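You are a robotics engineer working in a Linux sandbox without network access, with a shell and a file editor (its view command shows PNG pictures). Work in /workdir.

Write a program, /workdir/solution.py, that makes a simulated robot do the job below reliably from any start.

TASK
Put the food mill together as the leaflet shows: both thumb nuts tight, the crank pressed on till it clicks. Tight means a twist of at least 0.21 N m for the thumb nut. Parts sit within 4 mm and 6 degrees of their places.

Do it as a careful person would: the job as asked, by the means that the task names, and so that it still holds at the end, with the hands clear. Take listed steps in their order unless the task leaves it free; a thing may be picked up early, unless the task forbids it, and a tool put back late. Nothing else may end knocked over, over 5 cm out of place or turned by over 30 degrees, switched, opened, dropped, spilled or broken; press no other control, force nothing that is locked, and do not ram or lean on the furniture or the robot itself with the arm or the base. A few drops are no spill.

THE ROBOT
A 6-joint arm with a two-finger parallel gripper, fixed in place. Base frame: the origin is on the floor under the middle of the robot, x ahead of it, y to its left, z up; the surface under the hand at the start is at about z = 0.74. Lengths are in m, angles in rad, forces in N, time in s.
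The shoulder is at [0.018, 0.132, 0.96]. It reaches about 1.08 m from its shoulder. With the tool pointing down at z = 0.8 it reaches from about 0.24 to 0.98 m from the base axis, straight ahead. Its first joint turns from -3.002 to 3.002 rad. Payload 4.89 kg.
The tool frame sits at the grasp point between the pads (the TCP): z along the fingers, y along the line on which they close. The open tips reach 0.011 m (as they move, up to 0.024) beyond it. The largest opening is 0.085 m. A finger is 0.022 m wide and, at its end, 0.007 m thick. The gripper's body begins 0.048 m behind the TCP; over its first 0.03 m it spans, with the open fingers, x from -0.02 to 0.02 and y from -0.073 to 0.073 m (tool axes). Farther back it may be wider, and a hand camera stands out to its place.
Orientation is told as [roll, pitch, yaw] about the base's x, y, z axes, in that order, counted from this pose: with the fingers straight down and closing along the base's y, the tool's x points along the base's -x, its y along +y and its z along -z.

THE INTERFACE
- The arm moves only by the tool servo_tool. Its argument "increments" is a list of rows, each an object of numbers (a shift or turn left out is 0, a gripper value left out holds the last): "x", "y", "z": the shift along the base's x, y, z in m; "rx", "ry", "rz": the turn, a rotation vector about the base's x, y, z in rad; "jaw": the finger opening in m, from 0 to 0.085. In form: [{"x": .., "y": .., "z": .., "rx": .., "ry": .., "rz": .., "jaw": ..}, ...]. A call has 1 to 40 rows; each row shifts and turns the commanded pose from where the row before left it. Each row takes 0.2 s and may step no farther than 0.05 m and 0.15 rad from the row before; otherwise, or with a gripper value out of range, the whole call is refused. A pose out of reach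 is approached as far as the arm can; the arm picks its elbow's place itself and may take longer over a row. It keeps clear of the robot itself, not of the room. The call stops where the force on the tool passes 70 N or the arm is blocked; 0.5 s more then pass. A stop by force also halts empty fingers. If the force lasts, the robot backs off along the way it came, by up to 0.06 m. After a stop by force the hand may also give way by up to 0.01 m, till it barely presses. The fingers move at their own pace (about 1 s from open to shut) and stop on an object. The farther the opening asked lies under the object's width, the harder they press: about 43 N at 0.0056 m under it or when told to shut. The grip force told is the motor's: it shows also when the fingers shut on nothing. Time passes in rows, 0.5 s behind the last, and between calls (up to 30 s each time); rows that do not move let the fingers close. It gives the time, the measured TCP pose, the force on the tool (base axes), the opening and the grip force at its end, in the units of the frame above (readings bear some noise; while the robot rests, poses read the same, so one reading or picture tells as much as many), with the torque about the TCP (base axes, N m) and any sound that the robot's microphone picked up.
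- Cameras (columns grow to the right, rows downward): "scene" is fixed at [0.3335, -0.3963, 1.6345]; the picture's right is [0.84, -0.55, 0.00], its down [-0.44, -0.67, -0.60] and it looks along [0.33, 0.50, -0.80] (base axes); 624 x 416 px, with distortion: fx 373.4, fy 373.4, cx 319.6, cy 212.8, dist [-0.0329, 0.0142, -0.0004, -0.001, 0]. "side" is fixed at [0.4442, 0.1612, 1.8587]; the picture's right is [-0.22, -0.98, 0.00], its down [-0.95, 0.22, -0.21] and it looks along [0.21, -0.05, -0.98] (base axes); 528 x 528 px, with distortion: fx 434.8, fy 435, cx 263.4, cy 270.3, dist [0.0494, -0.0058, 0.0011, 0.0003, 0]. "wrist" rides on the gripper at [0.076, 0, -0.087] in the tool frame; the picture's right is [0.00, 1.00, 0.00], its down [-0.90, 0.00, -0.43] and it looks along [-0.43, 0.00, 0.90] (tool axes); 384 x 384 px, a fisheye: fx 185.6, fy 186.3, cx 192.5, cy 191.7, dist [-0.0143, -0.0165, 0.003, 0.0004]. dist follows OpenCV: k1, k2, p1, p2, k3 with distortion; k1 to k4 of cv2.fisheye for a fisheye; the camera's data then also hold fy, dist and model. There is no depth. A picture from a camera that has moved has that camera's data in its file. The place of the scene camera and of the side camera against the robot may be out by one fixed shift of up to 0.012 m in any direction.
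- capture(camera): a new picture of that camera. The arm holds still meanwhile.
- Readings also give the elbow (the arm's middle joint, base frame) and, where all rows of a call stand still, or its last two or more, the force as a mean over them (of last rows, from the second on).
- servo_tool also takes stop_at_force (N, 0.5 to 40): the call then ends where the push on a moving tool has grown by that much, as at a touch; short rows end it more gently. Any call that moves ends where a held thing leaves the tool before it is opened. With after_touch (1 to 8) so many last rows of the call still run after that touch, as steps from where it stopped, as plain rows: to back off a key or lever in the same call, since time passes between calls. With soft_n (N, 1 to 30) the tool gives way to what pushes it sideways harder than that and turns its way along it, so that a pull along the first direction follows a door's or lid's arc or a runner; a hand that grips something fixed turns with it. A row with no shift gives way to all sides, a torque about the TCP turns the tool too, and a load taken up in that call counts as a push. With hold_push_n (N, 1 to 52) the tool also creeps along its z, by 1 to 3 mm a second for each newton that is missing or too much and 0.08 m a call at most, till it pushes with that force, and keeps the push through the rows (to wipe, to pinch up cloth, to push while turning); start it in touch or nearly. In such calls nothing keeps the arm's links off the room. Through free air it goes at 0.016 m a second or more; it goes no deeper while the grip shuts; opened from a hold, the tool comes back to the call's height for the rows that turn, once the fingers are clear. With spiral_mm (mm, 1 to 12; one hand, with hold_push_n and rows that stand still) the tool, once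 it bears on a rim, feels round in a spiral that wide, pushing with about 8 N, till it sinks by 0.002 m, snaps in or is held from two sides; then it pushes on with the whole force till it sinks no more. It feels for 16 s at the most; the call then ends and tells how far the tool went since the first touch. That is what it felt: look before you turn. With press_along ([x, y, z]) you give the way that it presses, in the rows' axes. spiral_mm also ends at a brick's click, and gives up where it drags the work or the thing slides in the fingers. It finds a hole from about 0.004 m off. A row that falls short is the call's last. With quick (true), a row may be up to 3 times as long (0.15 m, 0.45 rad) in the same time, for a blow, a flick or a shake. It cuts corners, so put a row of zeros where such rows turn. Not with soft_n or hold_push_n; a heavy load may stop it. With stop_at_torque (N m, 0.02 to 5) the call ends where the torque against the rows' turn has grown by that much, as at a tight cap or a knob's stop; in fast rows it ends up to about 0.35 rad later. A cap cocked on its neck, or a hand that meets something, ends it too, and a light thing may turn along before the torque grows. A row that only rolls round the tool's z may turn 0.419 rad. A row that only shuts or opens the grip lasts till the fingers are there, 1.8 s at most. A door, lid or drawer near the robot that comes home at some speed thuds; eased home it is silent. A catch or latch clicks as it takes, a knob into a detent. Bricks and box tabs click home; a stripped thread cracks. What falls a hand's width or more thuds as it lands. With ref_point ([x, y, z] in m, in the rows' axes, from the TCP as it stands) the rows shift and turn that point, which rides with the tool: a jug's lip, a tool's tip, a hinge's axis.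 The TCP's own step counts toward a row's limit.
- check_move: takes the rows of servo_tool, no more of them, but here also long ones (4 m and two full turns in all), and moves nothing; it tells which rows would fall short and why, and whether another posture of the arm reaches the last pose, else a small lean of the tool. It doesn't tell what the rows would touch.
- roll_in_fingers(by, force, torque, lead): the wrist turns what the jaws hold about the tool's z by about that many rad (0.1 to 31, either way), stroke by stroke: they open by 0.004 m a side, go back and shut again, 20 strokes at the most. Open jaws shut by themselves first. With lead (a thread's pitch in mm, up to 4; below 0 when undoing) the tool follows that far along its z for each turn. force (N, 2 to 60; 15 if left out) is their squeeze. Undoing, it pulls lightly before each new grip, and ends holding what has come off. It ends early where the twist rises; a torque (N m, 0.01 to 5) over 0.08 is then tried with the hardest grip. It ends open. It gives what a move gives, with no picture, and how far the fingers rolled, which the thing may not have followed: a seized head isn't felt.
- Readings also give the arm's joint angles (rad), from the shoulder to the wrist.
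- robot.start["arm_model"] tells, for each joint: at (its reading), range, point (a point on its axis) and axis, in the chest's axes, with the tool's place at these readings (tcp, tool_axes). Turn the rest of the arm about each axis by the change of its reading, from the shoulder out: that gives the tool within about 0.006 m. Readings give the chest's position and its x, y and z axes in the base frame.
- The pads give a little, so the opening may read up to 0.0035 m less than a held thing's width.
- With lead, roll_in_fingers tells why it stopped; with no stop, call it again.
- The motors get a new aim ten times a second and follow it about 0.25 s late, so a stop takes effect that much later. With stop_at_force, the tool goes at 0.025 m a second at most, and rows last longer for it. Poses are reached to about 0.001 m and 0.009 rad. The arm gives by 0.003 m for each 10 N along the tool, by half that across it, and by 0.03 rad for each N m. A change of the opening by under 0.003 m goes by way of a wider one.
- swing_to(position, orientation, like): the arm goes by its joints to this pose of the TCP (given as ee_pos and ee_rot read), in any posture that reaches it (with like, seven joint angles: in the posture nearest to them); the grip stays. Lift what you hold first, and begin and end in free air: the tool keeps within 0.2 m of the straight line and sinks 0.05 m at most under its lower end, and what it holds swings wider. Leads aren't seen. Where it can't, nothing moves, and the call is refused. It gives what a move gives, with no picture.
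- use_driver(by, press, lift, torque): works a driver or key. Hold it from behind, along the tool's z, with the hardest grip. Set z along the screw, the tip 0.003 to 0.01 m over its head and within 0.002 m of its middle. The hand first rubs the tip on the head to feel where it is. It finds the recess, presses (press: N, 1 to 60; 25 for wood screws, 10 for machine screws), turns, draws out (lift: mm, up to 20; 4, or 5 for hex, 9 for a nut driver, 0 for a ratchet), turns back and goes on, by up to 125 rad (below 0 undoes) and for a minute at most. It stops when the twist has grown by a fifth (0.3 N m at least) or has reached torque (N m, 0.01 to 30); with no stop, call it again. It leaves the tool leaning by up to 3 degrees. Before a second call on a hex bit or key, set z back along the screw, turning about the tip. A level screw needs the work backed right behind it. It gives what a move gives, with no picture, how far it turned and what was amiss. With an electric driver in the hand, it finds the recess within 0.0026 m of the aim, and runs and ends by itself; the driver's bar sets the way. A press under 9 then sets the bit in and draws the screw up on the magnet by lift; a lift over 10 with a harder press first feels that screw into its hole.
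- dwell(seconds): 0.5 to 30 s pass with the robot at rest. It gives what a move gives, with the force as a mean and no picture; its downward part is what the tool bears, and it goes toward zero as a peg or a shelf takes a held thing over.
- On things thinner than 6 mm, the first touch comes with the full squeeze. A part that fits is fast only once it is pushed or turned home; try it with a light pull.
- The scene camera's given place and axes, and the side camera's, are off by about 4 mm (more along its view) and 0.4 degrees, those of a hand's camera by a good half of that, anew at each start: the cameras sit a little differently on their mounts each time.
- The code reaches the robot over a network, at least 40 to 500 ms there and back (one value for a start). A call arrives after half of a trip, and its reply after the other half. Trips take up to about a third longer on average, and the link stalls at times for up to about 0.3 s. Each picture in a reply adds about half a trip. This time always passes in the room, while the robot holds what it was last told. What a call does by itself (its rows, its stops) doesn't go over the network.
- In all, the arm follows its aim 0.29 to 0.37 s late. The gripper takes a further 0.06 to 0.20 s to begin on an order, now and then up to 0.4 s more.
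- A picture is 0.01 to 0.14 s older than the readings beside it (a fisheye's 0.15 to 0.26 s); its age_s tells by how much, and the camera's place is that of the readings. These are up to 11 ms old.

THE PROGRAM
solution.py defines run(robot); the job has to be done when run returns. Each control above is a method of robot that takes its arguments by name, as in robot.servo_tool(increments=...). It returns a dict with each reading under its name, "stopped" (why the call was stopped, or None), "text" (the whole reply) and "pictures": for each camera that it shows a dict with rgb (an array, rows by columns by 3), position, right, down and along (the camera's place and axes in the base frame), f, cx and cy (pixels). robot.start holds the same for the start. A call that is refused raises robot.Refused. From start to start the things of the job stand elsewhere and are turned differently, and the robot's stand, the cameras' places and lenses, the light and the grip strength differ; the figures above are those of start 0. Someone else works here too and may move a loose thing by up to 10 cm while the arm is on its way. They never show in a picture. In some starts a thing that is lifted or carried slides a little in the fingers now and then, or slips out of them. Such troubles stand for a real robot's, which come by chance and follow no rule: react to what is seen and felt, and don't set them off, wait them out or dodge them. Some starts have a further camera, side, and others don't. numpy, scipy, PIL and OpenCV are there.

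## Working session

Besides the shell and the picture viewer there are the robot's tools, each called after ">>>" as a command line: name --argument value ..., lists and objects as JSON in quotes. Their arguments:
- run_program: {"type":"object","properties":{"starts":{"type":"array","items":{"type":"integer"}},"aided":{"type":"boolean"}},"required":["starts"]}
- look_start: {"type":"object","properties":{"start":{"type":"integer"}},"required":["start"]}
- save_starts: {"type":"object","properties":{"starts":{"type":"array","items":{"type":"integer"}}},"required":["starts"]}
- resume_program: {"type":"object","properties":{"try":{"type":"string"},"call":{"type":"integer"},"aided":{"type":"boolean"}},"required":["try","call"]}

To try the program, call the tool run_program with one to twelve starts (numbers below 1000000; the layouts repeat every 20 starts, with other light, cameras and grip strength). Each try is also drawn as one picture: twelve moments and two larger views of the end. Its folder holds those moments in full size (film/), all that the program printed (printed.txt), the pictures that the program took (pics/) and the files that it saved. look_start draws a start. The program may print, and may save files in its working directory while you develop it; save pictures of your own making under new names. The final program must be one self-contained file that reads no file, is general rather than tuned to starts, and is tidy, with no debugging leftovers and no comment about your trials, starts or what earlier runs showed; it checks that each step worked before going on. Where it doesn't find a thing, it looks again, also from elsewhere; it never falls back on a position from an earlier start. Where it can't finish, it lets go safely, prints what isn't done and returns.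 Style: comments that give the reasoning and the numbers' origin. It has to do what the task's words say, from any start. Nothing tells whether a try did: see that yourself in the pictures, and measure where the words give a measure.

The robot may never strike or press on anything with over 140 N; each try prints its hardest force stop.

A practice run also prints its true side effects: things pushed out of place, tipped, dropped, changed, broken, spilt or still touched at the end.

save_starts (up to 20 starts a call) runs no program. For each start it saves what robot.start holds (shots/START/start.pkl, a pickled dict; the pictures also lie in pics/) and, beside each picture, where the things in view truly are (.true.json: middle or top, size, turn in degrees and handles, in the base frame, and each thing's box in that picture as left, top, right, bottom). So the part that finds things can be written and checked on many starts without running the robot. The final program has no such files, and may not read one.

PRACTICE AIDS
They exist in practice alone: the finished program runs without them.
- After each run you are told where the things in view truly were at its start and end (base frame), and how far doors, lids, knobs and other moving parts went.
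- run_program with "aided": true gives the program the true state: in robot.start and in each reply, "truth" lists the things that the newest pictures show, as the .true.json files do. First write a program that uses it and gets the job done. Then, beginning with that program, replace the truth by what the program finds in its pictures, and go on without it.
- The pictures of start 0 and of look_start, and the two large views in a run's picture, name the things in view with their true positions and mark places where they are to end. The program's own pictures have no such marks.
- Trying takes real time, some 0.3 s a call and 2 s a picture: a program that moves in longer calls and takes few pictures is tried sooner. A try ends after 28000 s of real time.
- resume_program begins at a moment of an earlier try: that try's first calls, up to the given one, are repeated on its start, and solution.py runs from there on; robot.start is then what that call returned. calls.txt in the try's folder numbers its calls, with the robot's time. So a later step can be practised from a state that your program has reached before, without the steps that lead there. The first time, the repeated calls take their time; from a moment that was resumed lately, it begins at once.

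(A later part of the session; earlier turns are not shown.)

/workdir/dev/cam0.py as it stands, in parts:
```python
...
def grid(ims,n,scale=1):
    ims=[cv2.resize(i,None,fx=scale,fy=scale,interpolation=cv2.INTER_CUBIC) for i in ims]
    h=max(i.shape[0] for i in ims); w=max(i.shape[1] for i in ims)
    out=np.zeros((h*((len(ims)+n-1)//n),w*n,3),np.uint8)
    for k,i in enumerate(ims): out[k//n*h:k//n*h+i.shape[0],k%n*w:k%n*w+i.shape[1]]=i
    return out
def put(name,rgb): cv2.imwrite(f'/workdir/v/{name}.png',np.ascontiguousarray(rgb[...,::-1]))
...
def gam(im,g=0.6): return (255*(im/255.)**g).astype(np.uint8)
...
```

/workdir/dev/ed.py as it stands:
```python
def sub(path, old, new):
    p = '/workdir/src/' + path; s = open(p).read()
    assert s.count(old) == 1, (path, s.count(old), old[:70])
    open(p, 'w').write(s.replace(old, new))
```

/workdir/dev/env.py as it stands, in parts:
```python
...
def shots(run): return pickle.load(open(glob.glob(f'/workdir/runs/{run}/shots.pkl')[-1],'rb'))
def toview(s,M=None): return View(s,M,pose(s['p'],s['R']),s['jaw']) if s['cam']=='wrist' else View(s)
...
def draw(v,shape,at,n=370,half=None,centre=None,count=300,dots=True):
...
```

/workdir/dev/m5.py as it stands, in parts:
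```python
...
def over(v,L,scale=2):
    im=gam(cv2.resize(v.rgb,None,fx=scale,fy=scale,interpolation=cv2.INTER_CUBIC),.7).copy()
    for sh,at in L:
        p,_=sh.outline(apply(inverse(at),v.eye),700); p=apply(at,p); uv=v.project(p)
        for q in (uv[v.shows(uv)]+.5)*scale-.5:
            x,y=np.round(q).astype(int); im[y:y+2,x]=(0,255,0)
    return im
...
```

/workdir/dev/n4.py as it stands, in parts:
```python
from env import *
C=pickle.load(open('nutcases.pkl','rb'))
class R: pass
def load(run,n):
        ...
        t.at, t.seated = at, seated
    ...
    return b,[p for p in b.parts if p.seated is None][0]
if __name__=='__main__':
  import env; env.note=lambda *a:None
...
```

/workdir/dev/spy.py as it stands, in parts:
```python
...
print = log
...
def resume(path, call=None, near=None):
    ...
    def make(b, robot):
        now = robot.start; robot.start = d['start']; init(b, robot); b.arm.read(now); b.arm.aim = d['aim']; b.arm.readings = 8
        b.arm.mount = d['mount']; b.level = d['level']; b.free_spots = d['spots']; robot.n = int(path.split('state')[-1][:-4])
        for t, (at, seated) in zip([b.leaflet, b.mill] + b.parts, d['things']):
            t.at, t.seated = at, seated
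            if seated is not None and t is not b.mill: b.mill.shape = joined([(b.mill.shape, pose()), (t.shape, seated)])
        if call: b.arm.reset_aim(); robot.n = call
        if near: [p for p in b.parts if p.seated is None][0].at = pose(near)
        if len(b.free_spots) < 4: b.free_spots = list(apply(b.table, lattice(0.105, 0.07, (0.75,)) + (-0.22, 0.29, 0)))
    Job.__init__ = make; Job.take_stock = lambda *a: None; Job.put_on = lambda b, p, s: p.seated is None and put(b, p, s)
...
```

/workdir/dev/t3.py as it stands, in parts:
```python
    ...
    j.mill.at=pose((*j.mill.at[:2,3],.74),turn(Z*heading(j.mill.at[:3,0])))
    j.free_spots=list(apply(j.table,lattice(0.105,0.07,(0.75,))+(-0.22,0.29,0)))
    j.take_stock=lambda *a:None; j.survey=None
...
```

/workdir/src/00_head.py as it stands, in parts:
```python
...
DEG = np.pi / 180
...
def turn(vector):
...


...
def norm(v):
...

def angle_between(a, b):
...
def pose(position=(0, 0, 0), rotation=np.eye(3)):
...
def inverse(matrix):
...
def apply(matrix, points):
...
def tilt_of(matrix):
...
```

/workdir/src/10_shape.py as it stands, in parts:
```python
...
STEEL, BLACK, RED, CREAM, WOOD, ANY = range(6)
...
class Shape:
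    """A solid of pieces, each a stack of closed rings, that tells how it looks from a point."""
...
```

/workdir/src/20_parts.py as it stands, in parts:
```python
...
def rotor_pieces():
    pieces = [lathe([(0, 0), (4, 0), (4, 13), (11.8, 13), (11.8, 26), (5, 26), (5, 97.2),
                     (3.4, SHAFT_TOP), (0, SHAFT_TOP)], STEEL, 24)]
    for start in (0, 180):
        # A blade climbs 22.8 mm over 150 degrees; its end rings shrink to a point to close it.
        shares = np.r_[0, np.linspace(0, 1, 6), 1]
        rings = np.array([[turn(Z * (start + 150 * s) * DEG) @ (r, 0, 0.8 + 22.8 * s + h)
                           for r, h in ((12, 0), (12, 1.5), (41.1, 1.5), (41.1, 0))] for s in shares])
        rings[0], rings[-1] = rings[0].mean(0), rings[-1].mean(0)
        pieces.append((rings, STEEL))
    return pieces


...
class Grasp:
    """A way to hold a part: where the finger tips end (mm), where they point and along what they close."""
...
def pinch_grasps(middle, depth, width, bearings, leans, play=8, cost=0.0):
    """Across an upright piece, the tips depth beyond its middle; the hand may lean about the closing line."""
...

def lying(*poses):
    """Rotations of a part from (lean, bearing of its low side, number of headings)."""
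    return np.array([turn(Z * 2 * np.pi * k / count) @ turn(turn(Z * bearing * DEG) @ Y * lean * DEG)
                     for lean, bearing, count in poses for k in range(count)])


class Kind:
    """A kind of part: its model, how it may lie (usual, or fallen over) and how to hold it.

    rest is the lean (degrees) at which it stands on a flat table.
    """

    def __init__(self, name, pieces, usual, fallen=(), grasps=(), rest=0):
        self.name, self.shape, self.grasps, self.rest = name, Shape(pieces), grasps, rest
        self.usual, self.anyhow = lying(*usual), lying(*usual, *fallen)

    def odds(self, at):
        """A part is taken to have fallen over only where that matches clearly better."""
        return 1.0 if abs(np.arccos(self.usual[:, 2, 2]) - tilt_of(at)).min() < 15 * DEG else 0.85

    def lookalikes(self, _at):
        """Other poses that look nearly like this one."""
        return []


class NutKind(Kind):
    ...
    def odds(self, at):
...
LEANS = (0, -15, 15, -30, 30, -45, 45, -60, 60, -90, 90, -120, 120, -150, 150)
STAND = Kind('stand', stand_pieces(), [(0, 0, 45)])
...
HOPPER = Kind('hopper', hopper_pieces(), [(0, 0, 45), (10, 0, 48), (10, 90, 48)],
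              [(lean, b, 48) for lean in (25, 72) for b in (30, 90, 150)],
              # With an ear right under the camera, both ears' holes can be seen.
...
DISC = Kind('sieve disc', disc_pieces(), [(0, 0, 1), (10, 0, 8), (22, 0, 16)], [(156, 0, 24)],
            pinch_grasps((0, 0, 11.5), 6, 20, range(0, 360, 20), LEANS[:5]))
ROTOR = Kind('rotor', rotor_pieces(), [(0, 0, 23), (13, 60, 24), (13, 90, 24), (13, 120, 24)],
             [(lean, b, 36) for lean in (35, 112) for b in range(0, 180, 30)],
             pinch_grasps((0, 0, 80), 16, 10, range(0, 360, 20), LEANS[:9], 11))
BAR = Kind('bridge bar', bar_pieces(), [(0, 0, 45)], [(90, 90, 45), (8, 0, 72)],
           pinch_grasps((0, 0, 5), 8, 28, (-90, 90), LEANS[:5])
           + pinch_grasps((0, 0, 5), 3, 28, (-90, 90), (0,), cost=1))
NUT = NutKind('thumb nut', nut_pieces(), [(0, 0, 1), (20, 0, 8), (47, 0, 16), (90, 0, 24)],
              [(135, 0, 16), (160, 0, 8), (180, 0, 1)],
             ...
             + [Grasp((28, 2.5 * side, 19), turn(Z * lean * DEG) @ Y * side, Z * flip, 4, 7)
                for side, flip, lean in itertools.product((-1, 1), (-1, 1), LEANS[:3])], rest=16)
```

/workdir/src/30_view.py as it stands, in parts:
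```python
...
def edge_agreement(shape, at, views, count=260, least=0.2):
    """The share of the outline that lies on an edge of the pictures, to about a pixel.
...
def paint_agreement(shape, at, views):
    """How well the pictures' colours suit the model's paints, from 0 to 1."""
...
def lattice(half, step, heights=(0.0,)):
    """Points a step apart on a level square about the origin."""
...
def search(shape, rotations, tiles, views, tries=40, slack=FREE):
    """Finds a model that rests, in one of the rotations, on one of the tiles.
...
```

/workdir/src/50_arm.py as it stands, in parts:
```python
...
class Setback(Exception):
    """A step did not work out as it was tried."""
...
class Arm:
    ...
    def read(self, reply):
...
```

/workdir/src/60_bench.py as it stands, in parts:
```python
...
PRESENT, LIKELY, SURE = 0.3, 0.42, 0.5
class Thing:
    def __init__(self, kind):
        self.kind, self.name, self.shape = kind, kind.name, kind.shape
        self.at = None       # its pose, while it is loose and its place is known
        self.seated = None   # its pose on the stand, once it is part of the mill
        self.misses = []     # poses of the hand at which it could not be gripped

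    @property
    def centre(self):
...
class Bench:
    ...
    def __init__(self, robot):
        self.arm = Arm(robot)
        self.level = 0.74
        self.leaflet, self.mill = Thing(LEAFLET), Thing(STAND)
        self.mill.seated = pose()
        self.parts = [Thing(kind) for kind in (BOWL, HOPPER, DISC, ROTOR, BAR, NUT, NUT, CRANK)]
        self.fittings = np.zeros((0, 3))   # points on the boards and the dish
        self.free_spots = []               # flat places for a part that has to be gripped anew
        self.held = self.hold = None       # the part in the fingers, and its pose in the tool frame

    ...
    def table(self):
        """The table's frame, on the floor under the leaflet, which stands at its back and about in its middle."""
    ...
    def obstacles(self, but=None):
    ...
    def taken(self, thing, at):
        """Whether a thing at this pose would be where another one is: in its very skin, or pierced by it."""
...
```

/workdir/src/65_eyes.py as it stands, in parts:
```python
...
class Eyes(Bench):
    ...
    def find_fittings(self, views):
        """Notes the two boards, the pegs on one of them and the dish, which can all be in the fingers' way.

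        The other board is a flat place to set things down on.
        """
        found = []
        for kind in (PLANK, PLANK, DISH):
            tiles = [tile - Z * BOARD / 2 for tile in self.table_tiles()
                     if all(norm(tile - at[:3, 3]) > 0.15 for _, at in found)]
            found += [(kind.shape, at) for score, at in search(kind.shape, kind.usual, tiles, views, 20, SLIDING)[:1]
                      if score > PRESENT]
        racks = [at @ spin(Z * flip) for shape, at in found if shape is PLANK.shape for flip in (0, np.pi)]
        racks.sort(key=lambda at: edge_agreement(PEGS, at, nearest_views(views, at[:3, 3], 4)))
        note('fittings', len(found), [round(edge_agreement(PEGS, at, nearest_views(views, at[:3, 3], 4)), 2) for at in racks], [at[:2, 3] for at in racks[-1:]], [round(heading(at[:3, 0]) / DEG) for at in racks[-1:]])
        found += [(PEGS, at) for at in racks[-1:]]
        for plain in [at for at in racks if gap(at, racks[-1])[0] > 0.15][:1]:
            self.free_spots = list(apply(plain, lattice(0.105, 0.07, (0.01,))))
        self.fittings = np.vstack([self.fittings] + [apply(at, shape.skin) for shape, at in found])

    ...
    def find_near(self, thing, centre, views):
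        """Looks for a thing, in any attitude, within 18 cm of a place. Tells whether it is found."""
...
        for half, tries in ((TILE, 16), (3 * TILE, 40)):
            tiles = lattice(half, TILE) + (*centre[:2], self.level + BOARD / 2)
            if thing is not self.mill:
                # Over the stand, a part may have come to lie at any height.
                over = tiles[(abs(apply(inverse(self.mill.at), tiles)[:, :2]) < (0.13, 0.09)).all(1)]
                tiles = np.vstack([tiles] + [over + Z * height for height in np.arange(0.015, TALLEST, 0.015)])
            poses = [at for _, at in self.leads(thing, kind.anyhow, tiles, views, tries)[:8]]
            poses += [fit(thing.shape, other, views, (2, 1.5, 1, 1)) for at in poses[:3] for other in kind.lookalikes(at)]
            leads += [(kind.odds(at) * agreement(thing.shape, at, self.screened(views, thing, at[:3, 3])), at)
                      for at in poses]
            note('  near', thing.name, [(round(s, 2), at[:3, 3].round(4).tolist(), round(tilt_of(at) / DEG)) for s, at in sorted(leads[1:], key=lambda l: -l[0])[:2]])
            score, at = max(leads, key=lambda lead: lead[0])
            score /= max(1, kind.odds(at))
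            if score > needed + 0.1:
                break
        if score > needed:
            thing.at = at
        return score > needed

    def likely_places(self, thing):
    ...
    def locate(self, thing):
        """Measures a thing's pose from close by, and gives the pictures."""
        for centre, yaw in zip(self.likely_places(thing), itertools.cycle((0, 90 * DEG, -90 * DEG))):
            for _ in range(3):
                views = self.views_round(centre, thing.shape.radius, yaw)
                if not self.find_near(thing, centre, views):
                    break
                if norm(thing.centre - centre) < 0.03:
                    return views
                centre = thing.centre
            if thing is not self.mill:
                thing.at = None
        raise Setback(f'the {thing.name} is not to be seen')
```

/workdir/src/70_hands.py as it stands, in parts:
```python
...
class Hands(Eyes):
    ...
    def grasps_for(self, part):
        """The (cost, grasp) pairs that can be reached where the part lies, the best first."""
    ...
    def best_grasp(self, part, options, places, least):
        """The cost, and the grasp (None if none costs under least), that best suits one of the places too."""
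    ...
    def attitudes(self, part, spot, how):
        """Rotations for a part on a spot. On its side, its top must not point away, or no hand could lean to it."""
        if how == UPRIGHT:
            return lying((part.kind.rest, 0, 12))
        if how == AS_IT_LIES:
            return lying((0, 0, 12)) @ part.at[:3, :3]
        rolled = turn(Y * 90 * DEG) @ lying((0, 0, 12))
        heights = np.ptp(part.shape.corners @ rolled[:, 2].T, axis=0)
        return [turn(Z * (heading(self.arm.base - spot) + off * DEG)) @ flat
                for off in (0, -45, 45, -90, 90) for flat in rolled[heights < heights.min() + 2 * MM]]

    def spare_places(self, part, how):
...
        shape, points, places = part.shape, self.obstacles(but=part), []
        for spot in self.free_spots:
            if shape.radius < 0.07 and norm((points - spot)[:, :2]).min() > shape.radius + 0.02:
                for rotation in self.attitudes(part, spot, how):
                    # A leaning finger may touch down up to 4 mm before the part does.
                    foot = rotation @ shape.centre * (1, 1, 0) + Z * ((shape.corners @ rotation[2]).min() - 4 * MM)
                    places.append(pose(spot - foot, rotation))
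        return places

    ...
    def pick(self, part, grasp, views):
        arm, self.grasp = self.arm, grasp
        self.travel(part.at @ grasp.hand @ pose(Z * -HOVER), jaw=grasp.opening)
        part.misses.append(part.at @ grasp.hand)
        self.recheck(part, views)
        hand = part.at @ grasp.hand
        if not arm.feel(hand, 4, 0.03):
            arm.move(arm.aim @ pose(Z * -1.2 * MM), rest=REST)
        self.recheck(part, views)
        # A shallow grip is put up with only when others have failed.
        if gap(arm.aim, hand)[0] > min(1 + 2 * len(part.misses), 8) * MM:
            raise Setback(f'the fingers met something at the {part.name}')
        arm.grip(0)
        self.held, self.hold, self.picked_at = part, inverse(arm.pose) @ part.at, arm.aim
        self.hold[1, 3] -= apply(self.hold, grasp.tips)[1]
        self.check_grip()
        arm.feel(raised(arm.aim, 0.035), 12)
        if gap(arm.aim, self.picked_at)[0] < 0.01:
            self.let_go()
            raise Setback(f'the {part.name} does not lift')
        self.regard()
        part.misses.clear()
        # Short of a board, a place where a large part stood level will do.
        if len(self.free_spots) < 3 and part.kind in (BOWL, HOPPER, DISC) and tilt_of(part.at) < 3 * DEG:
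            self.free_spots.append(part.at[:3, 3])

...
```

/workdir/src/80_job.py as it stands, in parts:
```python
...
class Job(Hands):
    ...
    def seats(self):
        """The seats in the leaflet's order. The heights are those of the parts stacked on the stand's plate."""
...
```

>>> run_program --starts '[130,121,122,125,127,129,132,134]'

```text
start 130: the program ran to its end; ended at 2215 s after 960 calls; force stops 0; side effects: none; picture: runs/033_start130/film.png
truly, at the start (base frame, m): mill stand middle [0.658, -0.021, 0.823], turned 161.0 degrees; pulp bowl middle [0.455, 0.32, 0.775], turned -153.0 degrees; mill hopper middle [0.792, 0.309, 0.782], turned 179.0 degrees; sieve disc middle [0.445, -0.373, 0.757], turned -131.0 degrees; mill rotor middle [0.639, -0.248, 0.804], turned -179.0 degrees; bridge bar middle [0.746, -0.32, 0.769], turned -89.0 degrees; thumb nut middle [0.475, -0.13, 0.748], turned 30.0 degrees; thumb nut middle [0.672, -0.445, 0.758], turned 39.0 degrees; mill crank middle [0.799, -0.375, 0.763], turned -106.0 degrees; mill parts board middle [0.621, -0.323, 0.754], turned -89.0 degrees; checked tea towel middle [0.58, -0.578, 0.766], its own corners [[0.592, -0.51, 0.741], [0.484, -0.544, 0.741], [0.519, -0.638, 0.741], [0.605, -0.53, 0.778]], 21% lying open
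truly, at the end (base frame, m): mill stand middle [0.658, -0.021, 0.823], turned 161.0 degrees; pulp bowl middle [0.658, -0.021, 0.78], turned 161.0 degrees; mill hopper middle [0.684, 0.282, 0.807], turned -145.0 degrees; sieve disc middle [0.445, -0.373, 0.757], turned -131.0 degrees; mill rotor middle [0.639, -0.248, 0.804], turned -179.0 degrees; bridge bar middle [0.746, -0.32, 0.769], turned -89.0 degrees; thumb nut middle [0.475, -0.13, 0.748], turned 30.0 degrees; thumb nut middle [0.672, -0.445, 0.758], turned 39.0 degrees; mill crank middle [0.799, -0.375, 0.763], turned -106.0 degrees; bowl board middle [0.628, 0.314, 0.745], turned -90.0 degrees; blue t-shirt middle [0.605, 0.56, 0.772], its own corners (two of the hem, then the upper outer ends) [[0.6, 0.639, 0.741], [0.609, 0.567, 0.741], [0.506, 0.51, 0.741], [0.681, 0.614, 0.741]], the middle of its top edge [0.582, 0.476, 0.745], 20% lying open

start 121: the program ran to its end; ended at 1182 s after 463 calls; force stops 0; side effects: none; picture: runs/033_start121/film.png
truly, at the start (base frame, m): mill stand middle [0.705, -0.005, 0.823], turned -90.0 degrees; pulp bowl middle [0.588, 0.315, 0.776], turned 74.0 degrees; mill hopper middle [0.795, 0.245, 0.782], turned 103.0 degrees; sieve disc middle [0.609, -0.223, 0.759], turned -12.0 degrees; mill rotor middle [0.745, -0.235, 0.804], turned -180.0 degrees; bridge bar middle [0.85, -0.31, 0.769], turned -90.0 degrees; thumb nut middle [0.751, -0.153, 0.748], turned -51.0 degrees; thumb nut middle [0.586, -0.324, 0.758], turned 115.0 degrees; mill crank middle [0.857, -0.08, 0.762], turned -105.0 degrees; bowl board middle [0.735, 0.303, 0.745], turned -87.0 degrees
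truly, at the end (base frame, m): mill stand middle [0.705, -0.005, 0.823], turned -90.0 degrees; pulp bowl middle [0.705, -0.005, 0.78], turned -17.0 degrees; mill hopper middle [0.704, -0.004, 0.842], turned 90.0 degrees; sieve disc middle [0.703, -0.006, 0.823], turned -5.0 degrees; mill rotor middle [0.704, -0.005, 0.869], turned -171.0 degrees; bridge bar middle [0.706, -0.006, 0.88], turned -90.0 degrees; thumb nut middle [0.705, -0.095, 0.893], turned -35.0 degrees; thumb nut middle [0.705, 0.085, 0.893], turned 121.0 degrees; mill crank middle [0.705, 0.026, 0.932], turned 92.0 degrees; mill parts board middle [0.725, -0.31, 0.754], turned -90.0 degrees; checked tea towel middle [0.68, -0.578, 0.766], its own corners [[0.692, -0.51, 0.741], [0.585, -0.544, 0.741], [0.62, -0.638, 0.741], [0.705, -0.53, 0.778]], 21% lying open

start 122: the program ran to its end; ended at 2590 s after 1017 calls; force stops 0; side effects: none; picture: runs/033_start122/film.png
truly, at the start (base frame, m): mill stand middle [0.565, -0.102, 0.823], turned 46.0 degrees; pulp bowl middle [0.598, 0.226, 0.776], turned 38.0 degrees; mill hopper middle [0.811, 0.232, 0.782], turned 4.0 degrees; sieve disc middle [0.538, -0.306, 0.756], turned -93.0 degrees; mill rotor middle [0.839, -0.155, 0.789], turned 114.0 degrees; bridge bar middle [0.85, -0.41, 0.769], turned -90.0 degrees; thumb nut middle [0.744, -0.214, 0.748], turned 141.0 degrees; thumb nut middle [0.674, -0.301, 0.758], turned -92.0 degrees; mill crank middle [0.55, -0.442, 0.767], turned 165.0 degrees
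truly, at the end (base frame, m): mill stand middle [0.565, -0.102, 0.823], turned 46.0 degrees; pulp bowl middle [0.564, -0.102, 0.78], turned 61.0 degrees; mill hopper middle [0.565, -0.102, 0.842], turned 46.0 degrees; sieve disc middle [0.564, -0.102, 0.823], turned -91.0 degrees; mill rotor middle [0.816, -0.228, 0.768], turned -6.0 degrees; bridge bar middle [0.85, -0.41, 0.769], turned -90.0 degrees; thumb nut middle [0.736, -0.221, 0.748], turned 147.0 degrees; thumb nut middle [0.674, -0.301, 0.758], turned -93.0 degrees; mill crank middle [0.55, -0.442, 0.767], turned 165.0 degrees; mill parts board middle [0.725, -0.41, 0.754], turned -90.0 degrees; checked tea towel middle [0.68, -0.678, 0.766], its own corners [[0.692, -0.61, 0.741], [0.585, -0.644, 0.741], [0.62, -0.738, 0.741], [0.705, -0.63, 0.778]], 21% lying open

start 125: the program ran to its end; ended at 1395 s after 539 calls; force stops 0; side effects: none; picture: runs/033_start125/film.png
truly, at the start (base frame, m): mill stand middle [0.711, 0.032, 0.823], turned -93.0 degrees; pulp bowl middle [0.531, 0.303, 0.772], turned -106.0 degrees; mill hopper middle [0.746, 0.319, 0.782], turned 1.0 degrees; sieve disc middle [0.575, -0.322, 0.759], turned -53.0 degrees; mill rotor middle [0.557, -0.016, 0.789], turned 100.0 degrees; bridge bar middle [0.85, -0.26, 0.769], turned -90.0 degrees; thumb nut middle [0.734, -0.397, 0.758], turned -50.0 degrees; thumb nut middle [0.542, -0.111, 0.748], turned -112.0 degrees; mill crank middle [0.864, -0.05, 0.762], turned -35.0 degrees; mill parts board middle [0.725, -0.26, 0.754], turned -90.0 degrees
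truly, at the end (base frame, m): mill stand middle [0.711, 0.032, 0.823], turned -93.0 degrees; pulp bowl middle [0.711, 0.032, 0.78], turned -163.0 degrees; mill hopper middle [0.711, 0.032, 0.842], turned -93.0 degrees; sieve disc middle [0.709, 0.031, 0.823], turned -32.0 degrees; mill rotor middle [0.709, 0.032, 0.869], turned 66.0 degrees; bridge bar middle [0.71, 0.031, 0.88], turned -93.0 degrees; thumb nut middle [0.715, 0.122, 0.893], turned -45.0 degrees; thumb nut middle [0.706, -0.058, 0.893], turned 175.0 degrees; mill crank middle [0.71, 0.063, 0.932], turned 88.0 degrees; bowl board middle [0.72, 0.36, 0.745], turned -89.0 degrees; blue t-shirt middle [0.705, 0.61, 0.772], its own corners (two of the hem, then the upper outer ends) [[0.7, 0.689, 0.741], [0.709, 0.617, 0.741], [0.606, 0.56, 0.741], [0.781, 0.664, 0.741]], the middle of its top edge [0.682, 0.526, 0.745], 20% lying open

start 127: the program ran to its end; ended at 2468 s after 1003 calls; force stops 0; side effects: none; picture: runs/033_start127/film.png
truly, at the start (base frame, m): mill stand middle [0.676, 0.151, 0.823], turned 11.0 degrees; pulp bowl middle [0.448, 0.382, 0.774], turned -106.0 degrees; mill hopper middle [0.717, 0.497, 0.782], turned 5.0 degrees; sieve disc middle [0.431, -0.008, 0.755], turned 174.0 degrees; mill rotor middle [0.561, -0.144, 0.799], turned 40.0 degrees; bridge bar middle [0.75, -0.16, 0.769], turned -90.0 degrees; thumb nut middle [0.581, -0.257, 0.758], turned 90.0 degrees; thumb nut middle [0.487, -0.315, 0.748], turned -29.0 degrees; mill crank middle [0.872, -0.132, 0.77], turned -161.0 degrees; mill parts board middle [0.625, -0.16, 0.754], turned -90.0 degrees; checked tea towel middle [0.58, -0.428, 0.766], its own corners [[0.592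, -0.36, 0.741], [0.484, -0.394, 0.741], [0.52, -0.488, 0.741], [0.605, -0.38, 0.778]], 21% lying open
truly, at the end (base frame, m): mill stand middle [0.676, 0.151, 0.823], turned 11.0 degrees; pulp bowl middle [0.676, 0.149, 0.78], turned -145.0 degrees; mill hopper middle [0.676, 0.151, 0.842], turned 11.0 degrees; sieve disc middle [0.676, 0.151, 0.823], turned -138.0 degrees; mill rotor middle [0.717, 0.061, 0.762], turned -127.0 degrees; bridge bar middle [0.75, -0.16, 0.769], turned -90.0 degrees; thumb nut middle [0.581, -0.257, 0.758], turned 90.0 degrees; thumb nut middle [0.487, -0.315, 0.748], turned -29.0 degrees; mill crank middle [0.872, -0.132, 0.77], turned -161.0 degrees; mill parts board middle [0.625, -0.16, 0.754], turned -90.0 degrees; checked tea towel middle [0.58, -0.428, 0.766], its own corners [[0.592, -0.36, 0.741], [0.484, -0.394, 0.741], [0.52, -0.488, 0.741], [0.605, -0.38, 0.778]], 21% lying open

start 129: the program ran to its end; ended at 1233 s after 503 calls; force stops 0; side effects: none; picture: runs/033_start129/film.png
truly, at the start (base frame, m): mill stand middle [0.632, 0.141, 0.823], turned 94.0 degrees; pulp bowl middle [0.522, 0.42, 0.773], turned 157.0 degrees; mill hopper middle [0.753, 0.483, 0.782], turned -135.0 degrees; sieve disc middle [0.596, -0.101, 0.759], turned 74.0 degrees; mill rotor middle [0.57, -0.228, 0.799], turned 92.0 degrees; bridge bar middle [0.85, -0.16, 0.769], turned -90.0 degrees; thumb nut middle [0.716, -0.025, 0.758], turned 158.0 degrees; thumb nut middle [0.782, -0.064, 0.758], turned 145.0 degrees; mill crank middle [0.813, 0.154, 0.762], turned 58.0 degrees
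truly, at the end (base frame, m): mill stand middle [0.632, 0.141, 0.823], turned 94.0 degrees; pulp bowl middle [0.63, 0.14, 0.78], turned 3.0 degrees; mill hopper middle [0.632, 0.141, 0.842], turned -85.0 degrees; sieve disc middle [0.631, 0.141, 0.823], turned 114.0 degrees; mill rotor middle [0.631, 0.141, 0.868], turned 134.0 degrees; bridge bar middle [0.631, 0.14, 0.88], turned -86.0 degrees; thumb nut middle [0.638, 0.051, 0.893], turned 115.0 degrees; thumb nut middle [0.625, 0.231, 0.893], turned 138.0 degrees; mill crank middle [0.629, 0.171, 0.932], turned 94.0 degrees; bowl board middle [0.702, 0.454, 0.745], turned -86.0 degrees; blue t-shirt middle [0.705, 0.71, 0.772], its own corners (two of the hem, then the upper outer ends) [[0.7, 0.789, 0.741], [0.709, 0.717, 0.741], [0.606, 0.66, 0.741], [0.781, 0.764, 0.741]], the middle of its top edge [0.682, 0.626, 0.745], 20% lying open

start 132: the program ran to its end; ended at 1146 s after 441 calls; force stops 0; side effects: none; picture: runs/033_start132/film.png
truly, at the start (base frame, m): mill stand middle [0.651, 0.122, 0.823], turned -151.0 degrees; pulp bowl middle [0.425, 0.274, 0.771], turned 94.0 degrees; mill hopper middle [0.705, 0.4, 0.782], turned -90.0 degrees; sieve disc middle [0.446, 0.018, 0.749], turned 77.0 degrees; mill rotor middle [0.473, -0.139, 0.799], turned -151.0 degrees; bridge bar middle [0.725, -0.223, 0.769], turned -89.0 degrees; thumb nut middle [0.764, -0.033, 0.748], turned -30.0 degrees; thumb nut middle [0.415, -0.289, 0.748], turned -22.0 degrees; mill crank middle [0.628, -0.289, 0.778], turned -46.0 degrees; bowl board middle [0.625, 0.4, 0.745], turned -90.0 degrees
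truly, at the end (base frame, m): mill stand middle [0.651, 0.122, 0.823], turned -151.0 degrees; pulp bowl middle [0.651, 0.12, 0.78], turned 104.0 degrees; mill hopper middle [0.651, 0.122, 0.842], turned 29.0 degrees; sieve disc middle [0.652, 0.121, 0.823], turned 104.0 degrees; mill rotor middle [0.652, 0.121, 0.869], turned -111.0 degrees; bridge bar middle [0.652, 0.123, 0.88], turned 30.0 degrees; thumb nut middle [0.573, 0.078, 0.893], turned -14.0 degrees; thumb nut middle [0.73, 0.166, 0.893], turned -28.0 degrees; mill crank middle [0.625, 0.107, 0.932], turned -150.0 degrees; mill parts board middle [0.6, -0.225, 0.754], turned -89.0 degrees; checked tea towel middle [0.58, -0.478, 0.766], its own corners [[0.592, -0.41, 0.741], [0.484, -0.444, 0.741], [0.52, -0.538, 0.741], [0.605, -0.43, 0.778]], 21% lying open

start 134: the program ran to its end; ended at 1455 s after 657 calls; force stops 0; side effects: mill bowl was dropped, not set down; mill sieve was dropped, not set down; mill rotor was dropped, not set down; picture: runs/033_start134/film.png
truly, at the start (base frame, m): mill stand middle [0.655, 0.195, 0.823], turned -90.0 degrees; pulp bowl middle [0.528, 0.431, 0.776], turned 7.0 degrees; mill hopper middle [0.762, 0.472, 0.782], turned -95.0 degrees; sieve disc middle [0.486, 0.112, 0.749], turned 110.0 degrees; mill rotor middle [0.803, 0.124, 0.789], turned -64.0 degrees; bridge bar middle [0.8, -0.11, 0.769], turned -90.0 degrees; thumb nut middle [0.745, -0.066, 0.758], turned 41.0 degrees; thumb nut middle [0.519, -0.266, 0.748], turned -107.0 degrees; mill crank middle [0.535, -0.071, 0.772], turned 93.0 degrees
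truly, at the end (base frame, m): mill stand middle [0.655, 0.195, 0.823], turned -90.0 degrees; pulp bowl middle [0.654, 0.195, 0.78], turned -126.0 degrees; mill hopper middle [0.654, 0.195, 0.842], turned -90.0 degrees; sieve disc middle [0.655, 0.194, 0.823], turned 165.0 degrees; mill rotor middle [0.655, 0.194, 0.868], turned -49.0 degrees; bridge bar middle [0.655, 0.195, 0.88], turned 90.0 degrees; thumb nut middle [0.655, 0.105, 0.893], turned 33.0 degrees; thumb nut middle [0.655, 0.285, 0.893], turned -27.0 degrees; mill crank middle [0.655, 0.165, 0.932], turned -89.0 degrees; mill parts board middle [0.677, -0.11, 0.754], turned -90.0 degrees; checked tea towel middle [0.63, -0.378, 0.766], its own corners [[0.642, -0.31, 0.741], [0.534, -0.344, 0.741], [0.57, -0.438, 0.741], [0.655, -0.33, 0.778]], 21% lying open
```

```bash
cd /workdir; for k in 130 122 127; do dev/brief.sh runs/033_start$k | cut -c1-110 | grep -v 'heard: thud\|arm stopped' | head -21; done
```

```text
== runs/033_start130
crank 0.47226382524442345 [0.4427 0.2405 0.7641]
FORCED DROP [0.5428 0.1263 0.9175]
FORCED DROP [0.7039 0.2415 0.9671]
#104  near hopper [(0.24, [0.7675, 0.1383, 0.8303], 69
#110  near hopper [(0.43, [0.7047, 0.2598, 0.7996], 72
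#116  near hopper [(0.27, [0.698, 0.1511, 0.8133], 73
#138  near hopper [(0.44, [0.7057, 0.2588, 0.7983], 73
#144  near hopper [(0.33, [0.8536, -0.2887, 0.7535], 7
#150  near hopper [(0.24, [0.892, 0.3133, 0.8189], 67
#172  near hopper [(0.19, [0.3851, 0.5433, 0.8201], 75
#178  near hopper [(0.22, [0.7385, 0.5874, 0.7913], 66
#184  near hopper [(0.3, [0.9504, -0.4391, 0.7823], 73
#190  near hopper [(0.21, [0.3816, 0.5469, 0.8167], 73
#190 Setback: the hopper is not to be seen.
#214  near hopper [(0.43, [0.7047, 0.2594, 0.7992], 73
#220  near hopper [(0.24, [0.8563, -0.4869, 0.7522], 2
#226  near hopper [(0.3, [0.8586, -0.2862, 0.7495], 7
#248  near hopper [(0.33, [0.8538, -0.2826, 0.7568], 6
#254  near hopper [(0.21, [0.7445, 0.5834, 0.7933], 74
#260  near hopper [(0.27, [0.4243, 0.5912, 0.8155], 69
== runs/033_start122
crank 0.4742483730109512 [ 0.5851 -0.4505  0.7577]
FORCED DROP [0.574  0.225  0.8769]
#87  hold [-0.1  0.1 -0.2] [-1.6  2.2  1.2] edge 0.14 -> 0.20 WIDE 
   #88  w 0.0 34.7 stopped in row 4: the held thing left the tool; the commanded pose is now the measured one
FORCED DROP [ 0.7546 -0.1395  0.9089]
#178  near rotor [(0.11, [0.6843, -0.1405, 0.7382], 16
#184  near rotor [(0.07, [0.6508, -0.1752, 0.797], 113
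#206  near rotor [(0.39, [0.5628, -0.112, 0.7904], 13
#212  near rotor [(0.24, [0.9374, -0.3753, 0.7532], 9
#219  near rotor [(0.38, [0.5616, -0.1019, 0.8245], 14
#241  near rotor [(0.27, [0.8125, -0.1802, 0.7832], 107
#243  near rotor []
#250  near rotor [(0.11, [0.5144, 0.3317, 0.7781], 102
#256  near rotor [(0.18, [0.5457, -0.0672, 0.8728], 110
#256 Setback: the rotor is not to be seen.
#280  near rotor [(0.39, [0.5808, -0.0965, 0.7918], 34
#286  near rotor [(0.24, [0.9425, -0.3743, 0.7495], 17
#292  near rotor [(0.11, [0.3037, -0.3118, 0.7892], 113
#314  near rotor [(0.11, [0.5351, 0.2568, 0.7798], 112
#320  near rotor [(0.36, [0.8127, -0.1801, 0.7832], 107
== runs/033_start127
FORCED DROP [0.6335 0.285  0.9947]
61: hopper [-0.3 0.5 70.2] 0.3 e0.76  downs 2
FORCED DROP [ 0.6151 -0.0314  0.9524]
#170  near rotor [(0.18, [0.5851, -0.0128, 0.785], 118
#176  near rotor [(0.17, [0.5798, -0.0222, 0.7837], 106
#198  near rotor [(0.27, [0.8887, -0.1346, 0.7483], 17
#204  near rotor [(0.33, [0.8438, -0.0094, 0.7852], 109
#210  near rotor [(0.38, [0.674, 0.1618, 0.7898], 15
#232  near rotor [(0.14, [0.9373, -0.1918, 0.7596], 38
#238  near rotor [(0.21, [0.8642, -0.3442, 0.7466], 8
#244  near rotor [(0.18, [0.9217, -0.102, 0.7526], 21
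#250  near rotor [(0.36, [0.8934, -0.128, 0.7467], 14
#250 Setback: the rotor is not to be seen.
#274  near rotor [(0.16, [0.5799, -0.4031, 0.7915], 106
#280  near rotor [(0.31, [0.8454, -0.0247, 0.7897], 112
#286  near rotor [(0.28, [0.8955, -0.1324, 0.7472], 9
#308  near rotor [(0.24, [0.8616, -0.3412, 0.7438], 12
#314  near rotor [(0.32, [0.8937, -0.1338, 0.7479], 13
#320  near rotor [(0.39, [0.6763, 0.1632, 0.787], 14
#326  near rotor [(0.24, [0.8618, -0.3389, 0.741], 9
```

```bash
cd /workdir && for k in 121 125 129 132 134; do dev/brief.sh runs/033_start$k | cut -c1-100 | grep -v 'heard: thud\|arm stopped\|tw0.[34]' | head -40; done
```

```text
== runs/033_start121
FORCED DROP [0.6058 0.235  0.8784]
FORCED DROP [0.8307 0.3013 0.8882]
   #92  w 0.0259 0.0 out of reach, approached as far as the arm can: row 2 (row 2: joint 3 at its en
191: bridge bar [ -1.5 -1.4 135.5] 0.8 e0.82  shove [-1.4 -0.6 2.8] pecks 2
DONE
== runs/033_start125
FORCED DROP [0.6035 0.1833 0.9048]
#148  hover [ 0.5573 -0.0159  0.742 ] 0.3 0.09 
#148 Setback: the rotor is no longer where it was.
189: bridge bar [ -0.5 0. 135.3] 1.1 e0.77  shove [-1.1 0. 2.7] pecks 4
DONE
== runs/033_start129
FORCED DROP [0.5543 0.2622 0.986 ]
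#51  near bowl [(0.21, [0.5292, 0.2639, 0.7611], 29
   #65  w 0.0001 24.7 stopped in row 9: the held thing left the tool; the commanded pose is now the 
FORCED DROP [0.7342 0.3312 0.894 ]
FORCED DROP [ 0.6047 -0.0465  0.9269]
FORCED DROP [ 0.6024 -0.1047  0.9213]
DONE
== runs/033_start132
FORCED DROP [0.5001 0.1675 0.9152]
#51  near bowl [(0.47, [0.5196, 0.1723, 0.7531], 25
FORCED DROP [0.7155 0.2588 0.9276]
79: hopper [-0.3 -0.1 69.7] 0.1 e0.83  pecks 2
200: bridge bar [ -1. -0.4 135.2] 0.8 e0.83  shove [-0.9 -0.4 2. ] pecks 2
DONE
== runs/033_start134
FORCED DROP [0.5234 0.4086 0.9551]
FORCED DROP [0.5571 0.1478 0.9558]
#137  near sieve disc [(0.36, [0.6196, 0.1993, 0.8], 153
FORCED DROP [0.762  0.1458 0.9865]
#271 Setback: the fingers met something at the thumb nut.
DONE
```

```bash
cd /workdir/dev && export OMP_NUM_THREADS=1 OPENBLAS_NUM_THREADS=1 && cat > g3.py <<'E'
from n4 import *
import env
CASES=(('033_start130',110,(0.684,0.282,0.807)),('033_start122',320,(0.816,-0.228,0.768)),('033_start122',178,(0.816,-0.228,0.768)),('033_start127',170,(0.717,0.061,0.762)),('033_start127',204,(0.717,0.061,0.762)))
def get(run,n):
    b,p=load(run,n); return b,p,[toview(s,b.arm.mount) for s in [s for s in shots(run) if s['n']<=n][-3:]]
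if __name__=='__main__':
  ims=[]
  for run,n,c in CASES[:2]+CASES[3:]:
    b,p,V=get(run,n); c=np.array(c)
    L=search(p.shape,p.kind.anyhow,np.array([(*c[:2],0.745)]),V,16)
    s,at=L[0]; print(run,[(round(s,2),round(tilt_of(a)/DEG)) for s,a in L[:4]],apply(at,p.shape.centre)-c,'edge',edge_agreement(p.shape,at,V),'paint',paint_agreement(p.shape,at,V),b.taken(p,at))
    ims+=[gam(draw(v,p.shape,at,220,0.075 if p.kind is ROTOR else .11,centre=apply(inverse(at),c)),.9) for v in V]
  put('a',grid(ims,6))
E
python3 g3.py | sed 's/np.float64//g'
```

```text
033_start130 [((0.49), 72), ((0.45), 72), ((0.44), 72), ((0.17), 25)] [-0.  0.  0.] edge 0.5244926691767362 paint 0.9344487529392391 False
033_start122 [((0.41), 107), ((0.41), 107), ((0.39), 107), ((0.36), 107)] [-0.  0.  0.] edge 0.5749885951177978 paint 0.7195093205955722 False
033_start127 [((0.39), 112), ((0.38), 112), ((0.29), 112), ((0.22), 111)] [ 0. -0. -0.] edge 0.6361238044323098 paint 0.614812944963126 False
033_start127 [((0.49), 112), ((0.49), 113), ((0.48), 113), ((0.48), 112)] [ 0.  0. -0.] edge 0.6364514317193186 paint 0.7674349284224343 False
```

View /workdir/v/a.png

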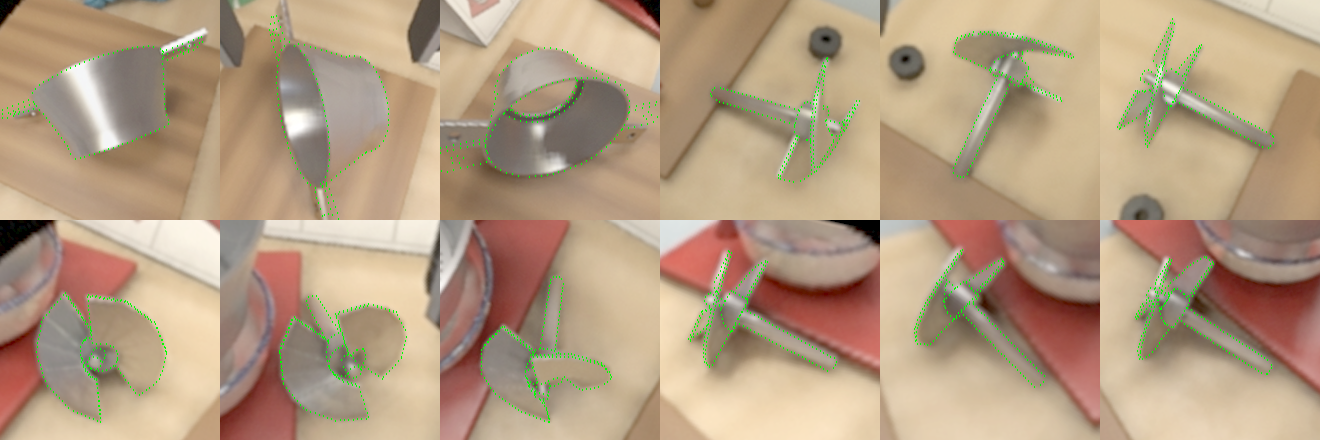

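```bash
cd /workdir/dev && export OMP_NUM_THREADS=1 OPENBLAS_NUM_THREADS=1 && cp -r ../src ../old/src_e && python3 - <<'E'
from ed import sub
sub('20_parts.py','''        pieces.append((rings, STEEL))
''','''        pieces.append((rings, ANY))
''')
sub('20_parts.py','[(lean, b, 48) for lean in (25, 72) for b in (30, 90, 150)],','[(25, b, 48) for b in (30, 90, 150)] + [(72, b, 48) for b in range(45, 136, 15)],')
sub('20_parts.py','''    rest is the lean (degrees) at which it stands on a flat table.
    """

    def __init__(self, name, pieces, usual, fallen=(), grasps=(), rest=0):
        self.name, self.shape, self.grasps, self.rest = name, Shape(pieces), grasps, rest
        self.usual, self.anyhow = lying(*usual), lying(*usual, *fallen)
''','''    Let go in one of the standing rotations, it settles the right way up.
    """

    def __init__(self, name, pieces, usual, fallen=(), grasps=(), standing=((0, 0, 12),)):
        self.name, self.shape, self.grasps = name, Shape(pieces), grasps
        self.usual, self.anyhow, self.standing = lying(*usual), lying(*usual, *fallen), lying(*standing)
''')
sub('20_parts.py',''', LEANS[:3])], rest=16)''',''', LEANS[:3])], [(16, 0, 12)])''')
sub('70_hands.py','return lying((part.kind.rest, 0, 12))','return part.kind.standing')
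sub('20_parts.py','''def lying(*poses):''','''def flat_grasps(tips, width, bearings, leans=(0,)):
    """Across a flat piece, from its edge toward -y. They serve to move a part that has fallen over."""
    return [Grasp(turn(Z * bearing * DEG) @ tips, turn(Z * (bearing + lean) * DEG) @ -Y, Z * flip, width, 7)
            for bearing, lean, flip in itertools.product(bearings, leans, (-1, 1))]


def lying(*poses):''')
sub('20_parts.py','''            pinch_grasps((0, 0, 11.5), 6, 20, range(0, 360, 20), LEANS[:5]))
''','''            pinch_grasps((0, 0, 11.5), 6, 20, range(0, 360, 20), LEANS[:5])
            + flat_grasps((0, 30, 1.4), 3, range(0, 360, 20)),
            [(0, 0, 12)] + [(28, b, 8) for b in range(0, 360, 30)])
''')
sub('20_parts.py','''             pinch_grasps((0, 0, 80), 16, 10, range(0, 360, 20), LEANS[:9], 11))
''','''             pinch_grasps((0, 0, 80), 16, 10, range(0, 360, 20), LEANS[:9], 11)
             + pinch_grasps((0, 0, 56), 16, 10, range(0, 360, 20), LEANS[7:13], 8, cost=2))
''')
sub('20_parts.py','''           + pinch_grasps((0, 0, 5), 3, 28, (-90, 90), (0,), cost=1))
''','''           + pinch_grasps((0, 0, 5), 3, 28, (-90, 90), (0,), cost=1) + flat_grasps((0, 3, 5), 10, (0, 180)),
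           [(0, 0, 12), (45, 90, 12), (45, -90, 12)])
''')
sub('70_hands.py','''        """Poses for a small part on the flat spots where nothing lies now."""
        shape, points, places = part.shape, self.obstacles(but=part), []
        for spot in self.free_spots:
            if shape.radius < 0.07 and norm(''','''        """Poses for a part on the flat spots where nothing lies now."""
        shape, points, places = part.shape, self.obstacles(but=part), []
        for spot, radius in self.free_spots:
            if shape.radius < radius and norm(''')
sub('70_hands.py','self.free_spots.append(part.at[:3, 3])','self.free_spots.append((part.at[:3, 3], part.shape.radius))')
sub('65_eyes.py','''self.free_spots = list(apply(plain, lattice(0.105, 0.07, (0.01,))))''','''self.free_spots = [(apply(plain, spot), 0.14 - abs(spot).max()) for spot in lattice(0.105, 0.07, (0.01,))]''')
sub('60_bench.py','# flat places for a part that has to be gripped anew','# (middle, radius) of flat places to set a part down on')
# acceptance by raw agreement; standards sink with each vain search
sub('65_eyes.py','''        leads, kind, needed = [(0, pose())], thing.kind, PRESENT if thing is self.mill else SURE
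''','''        leads, kind = [(0, pose())], thing.kind
''')
sub('65_eyes.py','score /= max(1, kind.odds(at))','score /= kind.odds(at)')
sub('65_eyes.py','''            if score > needed + 0.1:
                break
        if score > needed:
            thing.at = at
        return score > needed
''','''            if score > thing.needed + 0.1:
                break
        if score > thing.needed:
            thing.at = at
        return score > thing.needed
''')
sub('65_eyes.py','''        raise Setback(f'the {thing.name} is not to be seen')''','''        # It may lie half hidden or mirror its surroundings, so the next search asks a little less.
        thing.needed = max(thing.needed - 0.04, PRESENT)
        raise Setback(f'the {thing.name} is not to be seen')''')
sub('60_bench.py','''        self.misses = []     # poses of the hand at which it could not be gripped
''','''        self.misses = []     # poses of the hand at which it could not be gripped
        self.needed = PRESENT if kind is STAND else SURE   # the agreement at which it counts as found
''')
for f in ('t3.py','spy.py'):
    s=open(f).read()
    s=s.replace("list(apply(j.table,lattice(0.105,0.07,(0.75,))+(-0.22,0.29,0)))","[(apply(j.table,q+(-0.22,0.29,.74)),.14-abs(q).max()) for q in lattice(0.105,0.07,(0.01,))]")
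    s=s.replace("if len(b.free_spots) < 4: b.free_spots = list(apply(b.table, lattice(0.105, 0.07, (0.75,)) + (-0.22, 0.29, 0)))","b.free_spots = [q if isinstance(q, tuple) else (q, .13 if k == 4 else .07) for k, q in enumerate(b.free_spots)]")
    open(f,'w').write(s)
s=open('n4.py').read().replace("b.free_spots = d['spots']","b.free_spots = [q if isinstance(q, tuple) else (q, .13 if k == 4 else .07) for k, q in enumerate(d['spots'])]"); open('n4.py','w').write(s)
E
sed -n '/^CRANK/,$p' ../src/20_parts.py | tail -4; cat > g4.py <<'E'
from g3 import *
for run,n,c in CASES:
    b,p,V=get(run,n); c=np.array(c); print(run,n)
    if not b.find_near(p,c,V): continue
    o=b.grasps_for(p); print('grasps',len(o),[(round(c,1),p.kind.grasps.index(g),round(angle_between((p.at@g.hand)[:3,2],-Z)/DEG)) for c,g in o[::3]],p.at[:3,2])
    b.best_grasp(p,o,b.places(b.seats()[b.parts.index(p)]),np.inf)
    for how in range(3): b.best_grasp(p,o,b.spare_places(p,how),np.inf)
E
python3 g4.py | sed 's/np.float64//g'
```

```text
             # Across the flat of its arm, it can be taken out of a tight spot while it lies on its side.
             + [Grasp((28, 2.5 * side, 19), turn(Z * lean * DEG) @ Y * side, Z * flip, 4, 7)
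                for side, flip, lean in itertools.product((-1, 1), (-1, 1), LEANS[:3])], [(16, 0, 12)])

033_start130 110
  near hopper [((0.53), [0.7048, 0.2591, 0.7992], 73), ((0.52), [0.7049, 0.2591, 0.7989], 73)]
grasps 2 [((3.2), 1, 58)] [-0.65  0.7   0.3 ]
  grasp 4.082760971583203 0 56
  grasp 3.8249733209598324 1 58
  grasp inf None None
  grasp 4.459775965959764 0 56
033_start122 320
  near rotor [((0.47), [0.8126, -0.1802, 0.7831], 107), ((0.47), [0.8127, -0.1801, 0.783], 107)]
  near rotor [((0.47), [0.8126, -0.1802, 0.7831], 107), ((0.47), [0.8126, -0.1802, 0.7831], 107)]
grasps 9 [((7.7), 79, 48), ((10.1), 206, 18), ((10.5), 261, 18)] [ 0.06 -0.96 -0.29]
  grasp 9.523165299864013 79 48
  grasp 9.313815964247983 79 48
  grasp 8.888042981603599 79 48
  grasp 9.331180103202826 79 48
033_start122 178
  near rotor [((0.4), [0.8125, -0.1794, 0.7827], 107), ((0.4), [0.8124, -0.1794, 0.7826], 107)]
  near rotor [((0.4), [0.8125, -0.1794, 0.7827], 107), ((0.4), [0.8124, -0.1794, 0.7826], 107)]
033_start127 170
  near rotor [((0.39), [0.673, 0.0373, 0.7808], 112), ((0.39), [0.6738, 0.0373, 0.7802], 111)]
  near rotor [((0.4), [0.6784, 0.1336, 0.7899], 13), ((0.39), [0.673, 0.0373, 0.7808], 112)]
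033_start127 204
  near rotor [((0.49), [0.6775, 0.0394, 0.7797], 113), ((0.49), [0.6771, 0.0394, 0.7796], 112)]
  near rotor [((0.49), [0.6775, 0.0394, 0.7797], 113), ((0.49), [0.6775, 0.0394, 0.7797], 113)]
grasps 1 [((11.8), 254, 33)] [ 0.81  0.44 -0.38]
  grasp inf None None
  grasp inf None None
  grasp 12.535565174033756 254 33
  grasp 13.15732677280673 254 33
```

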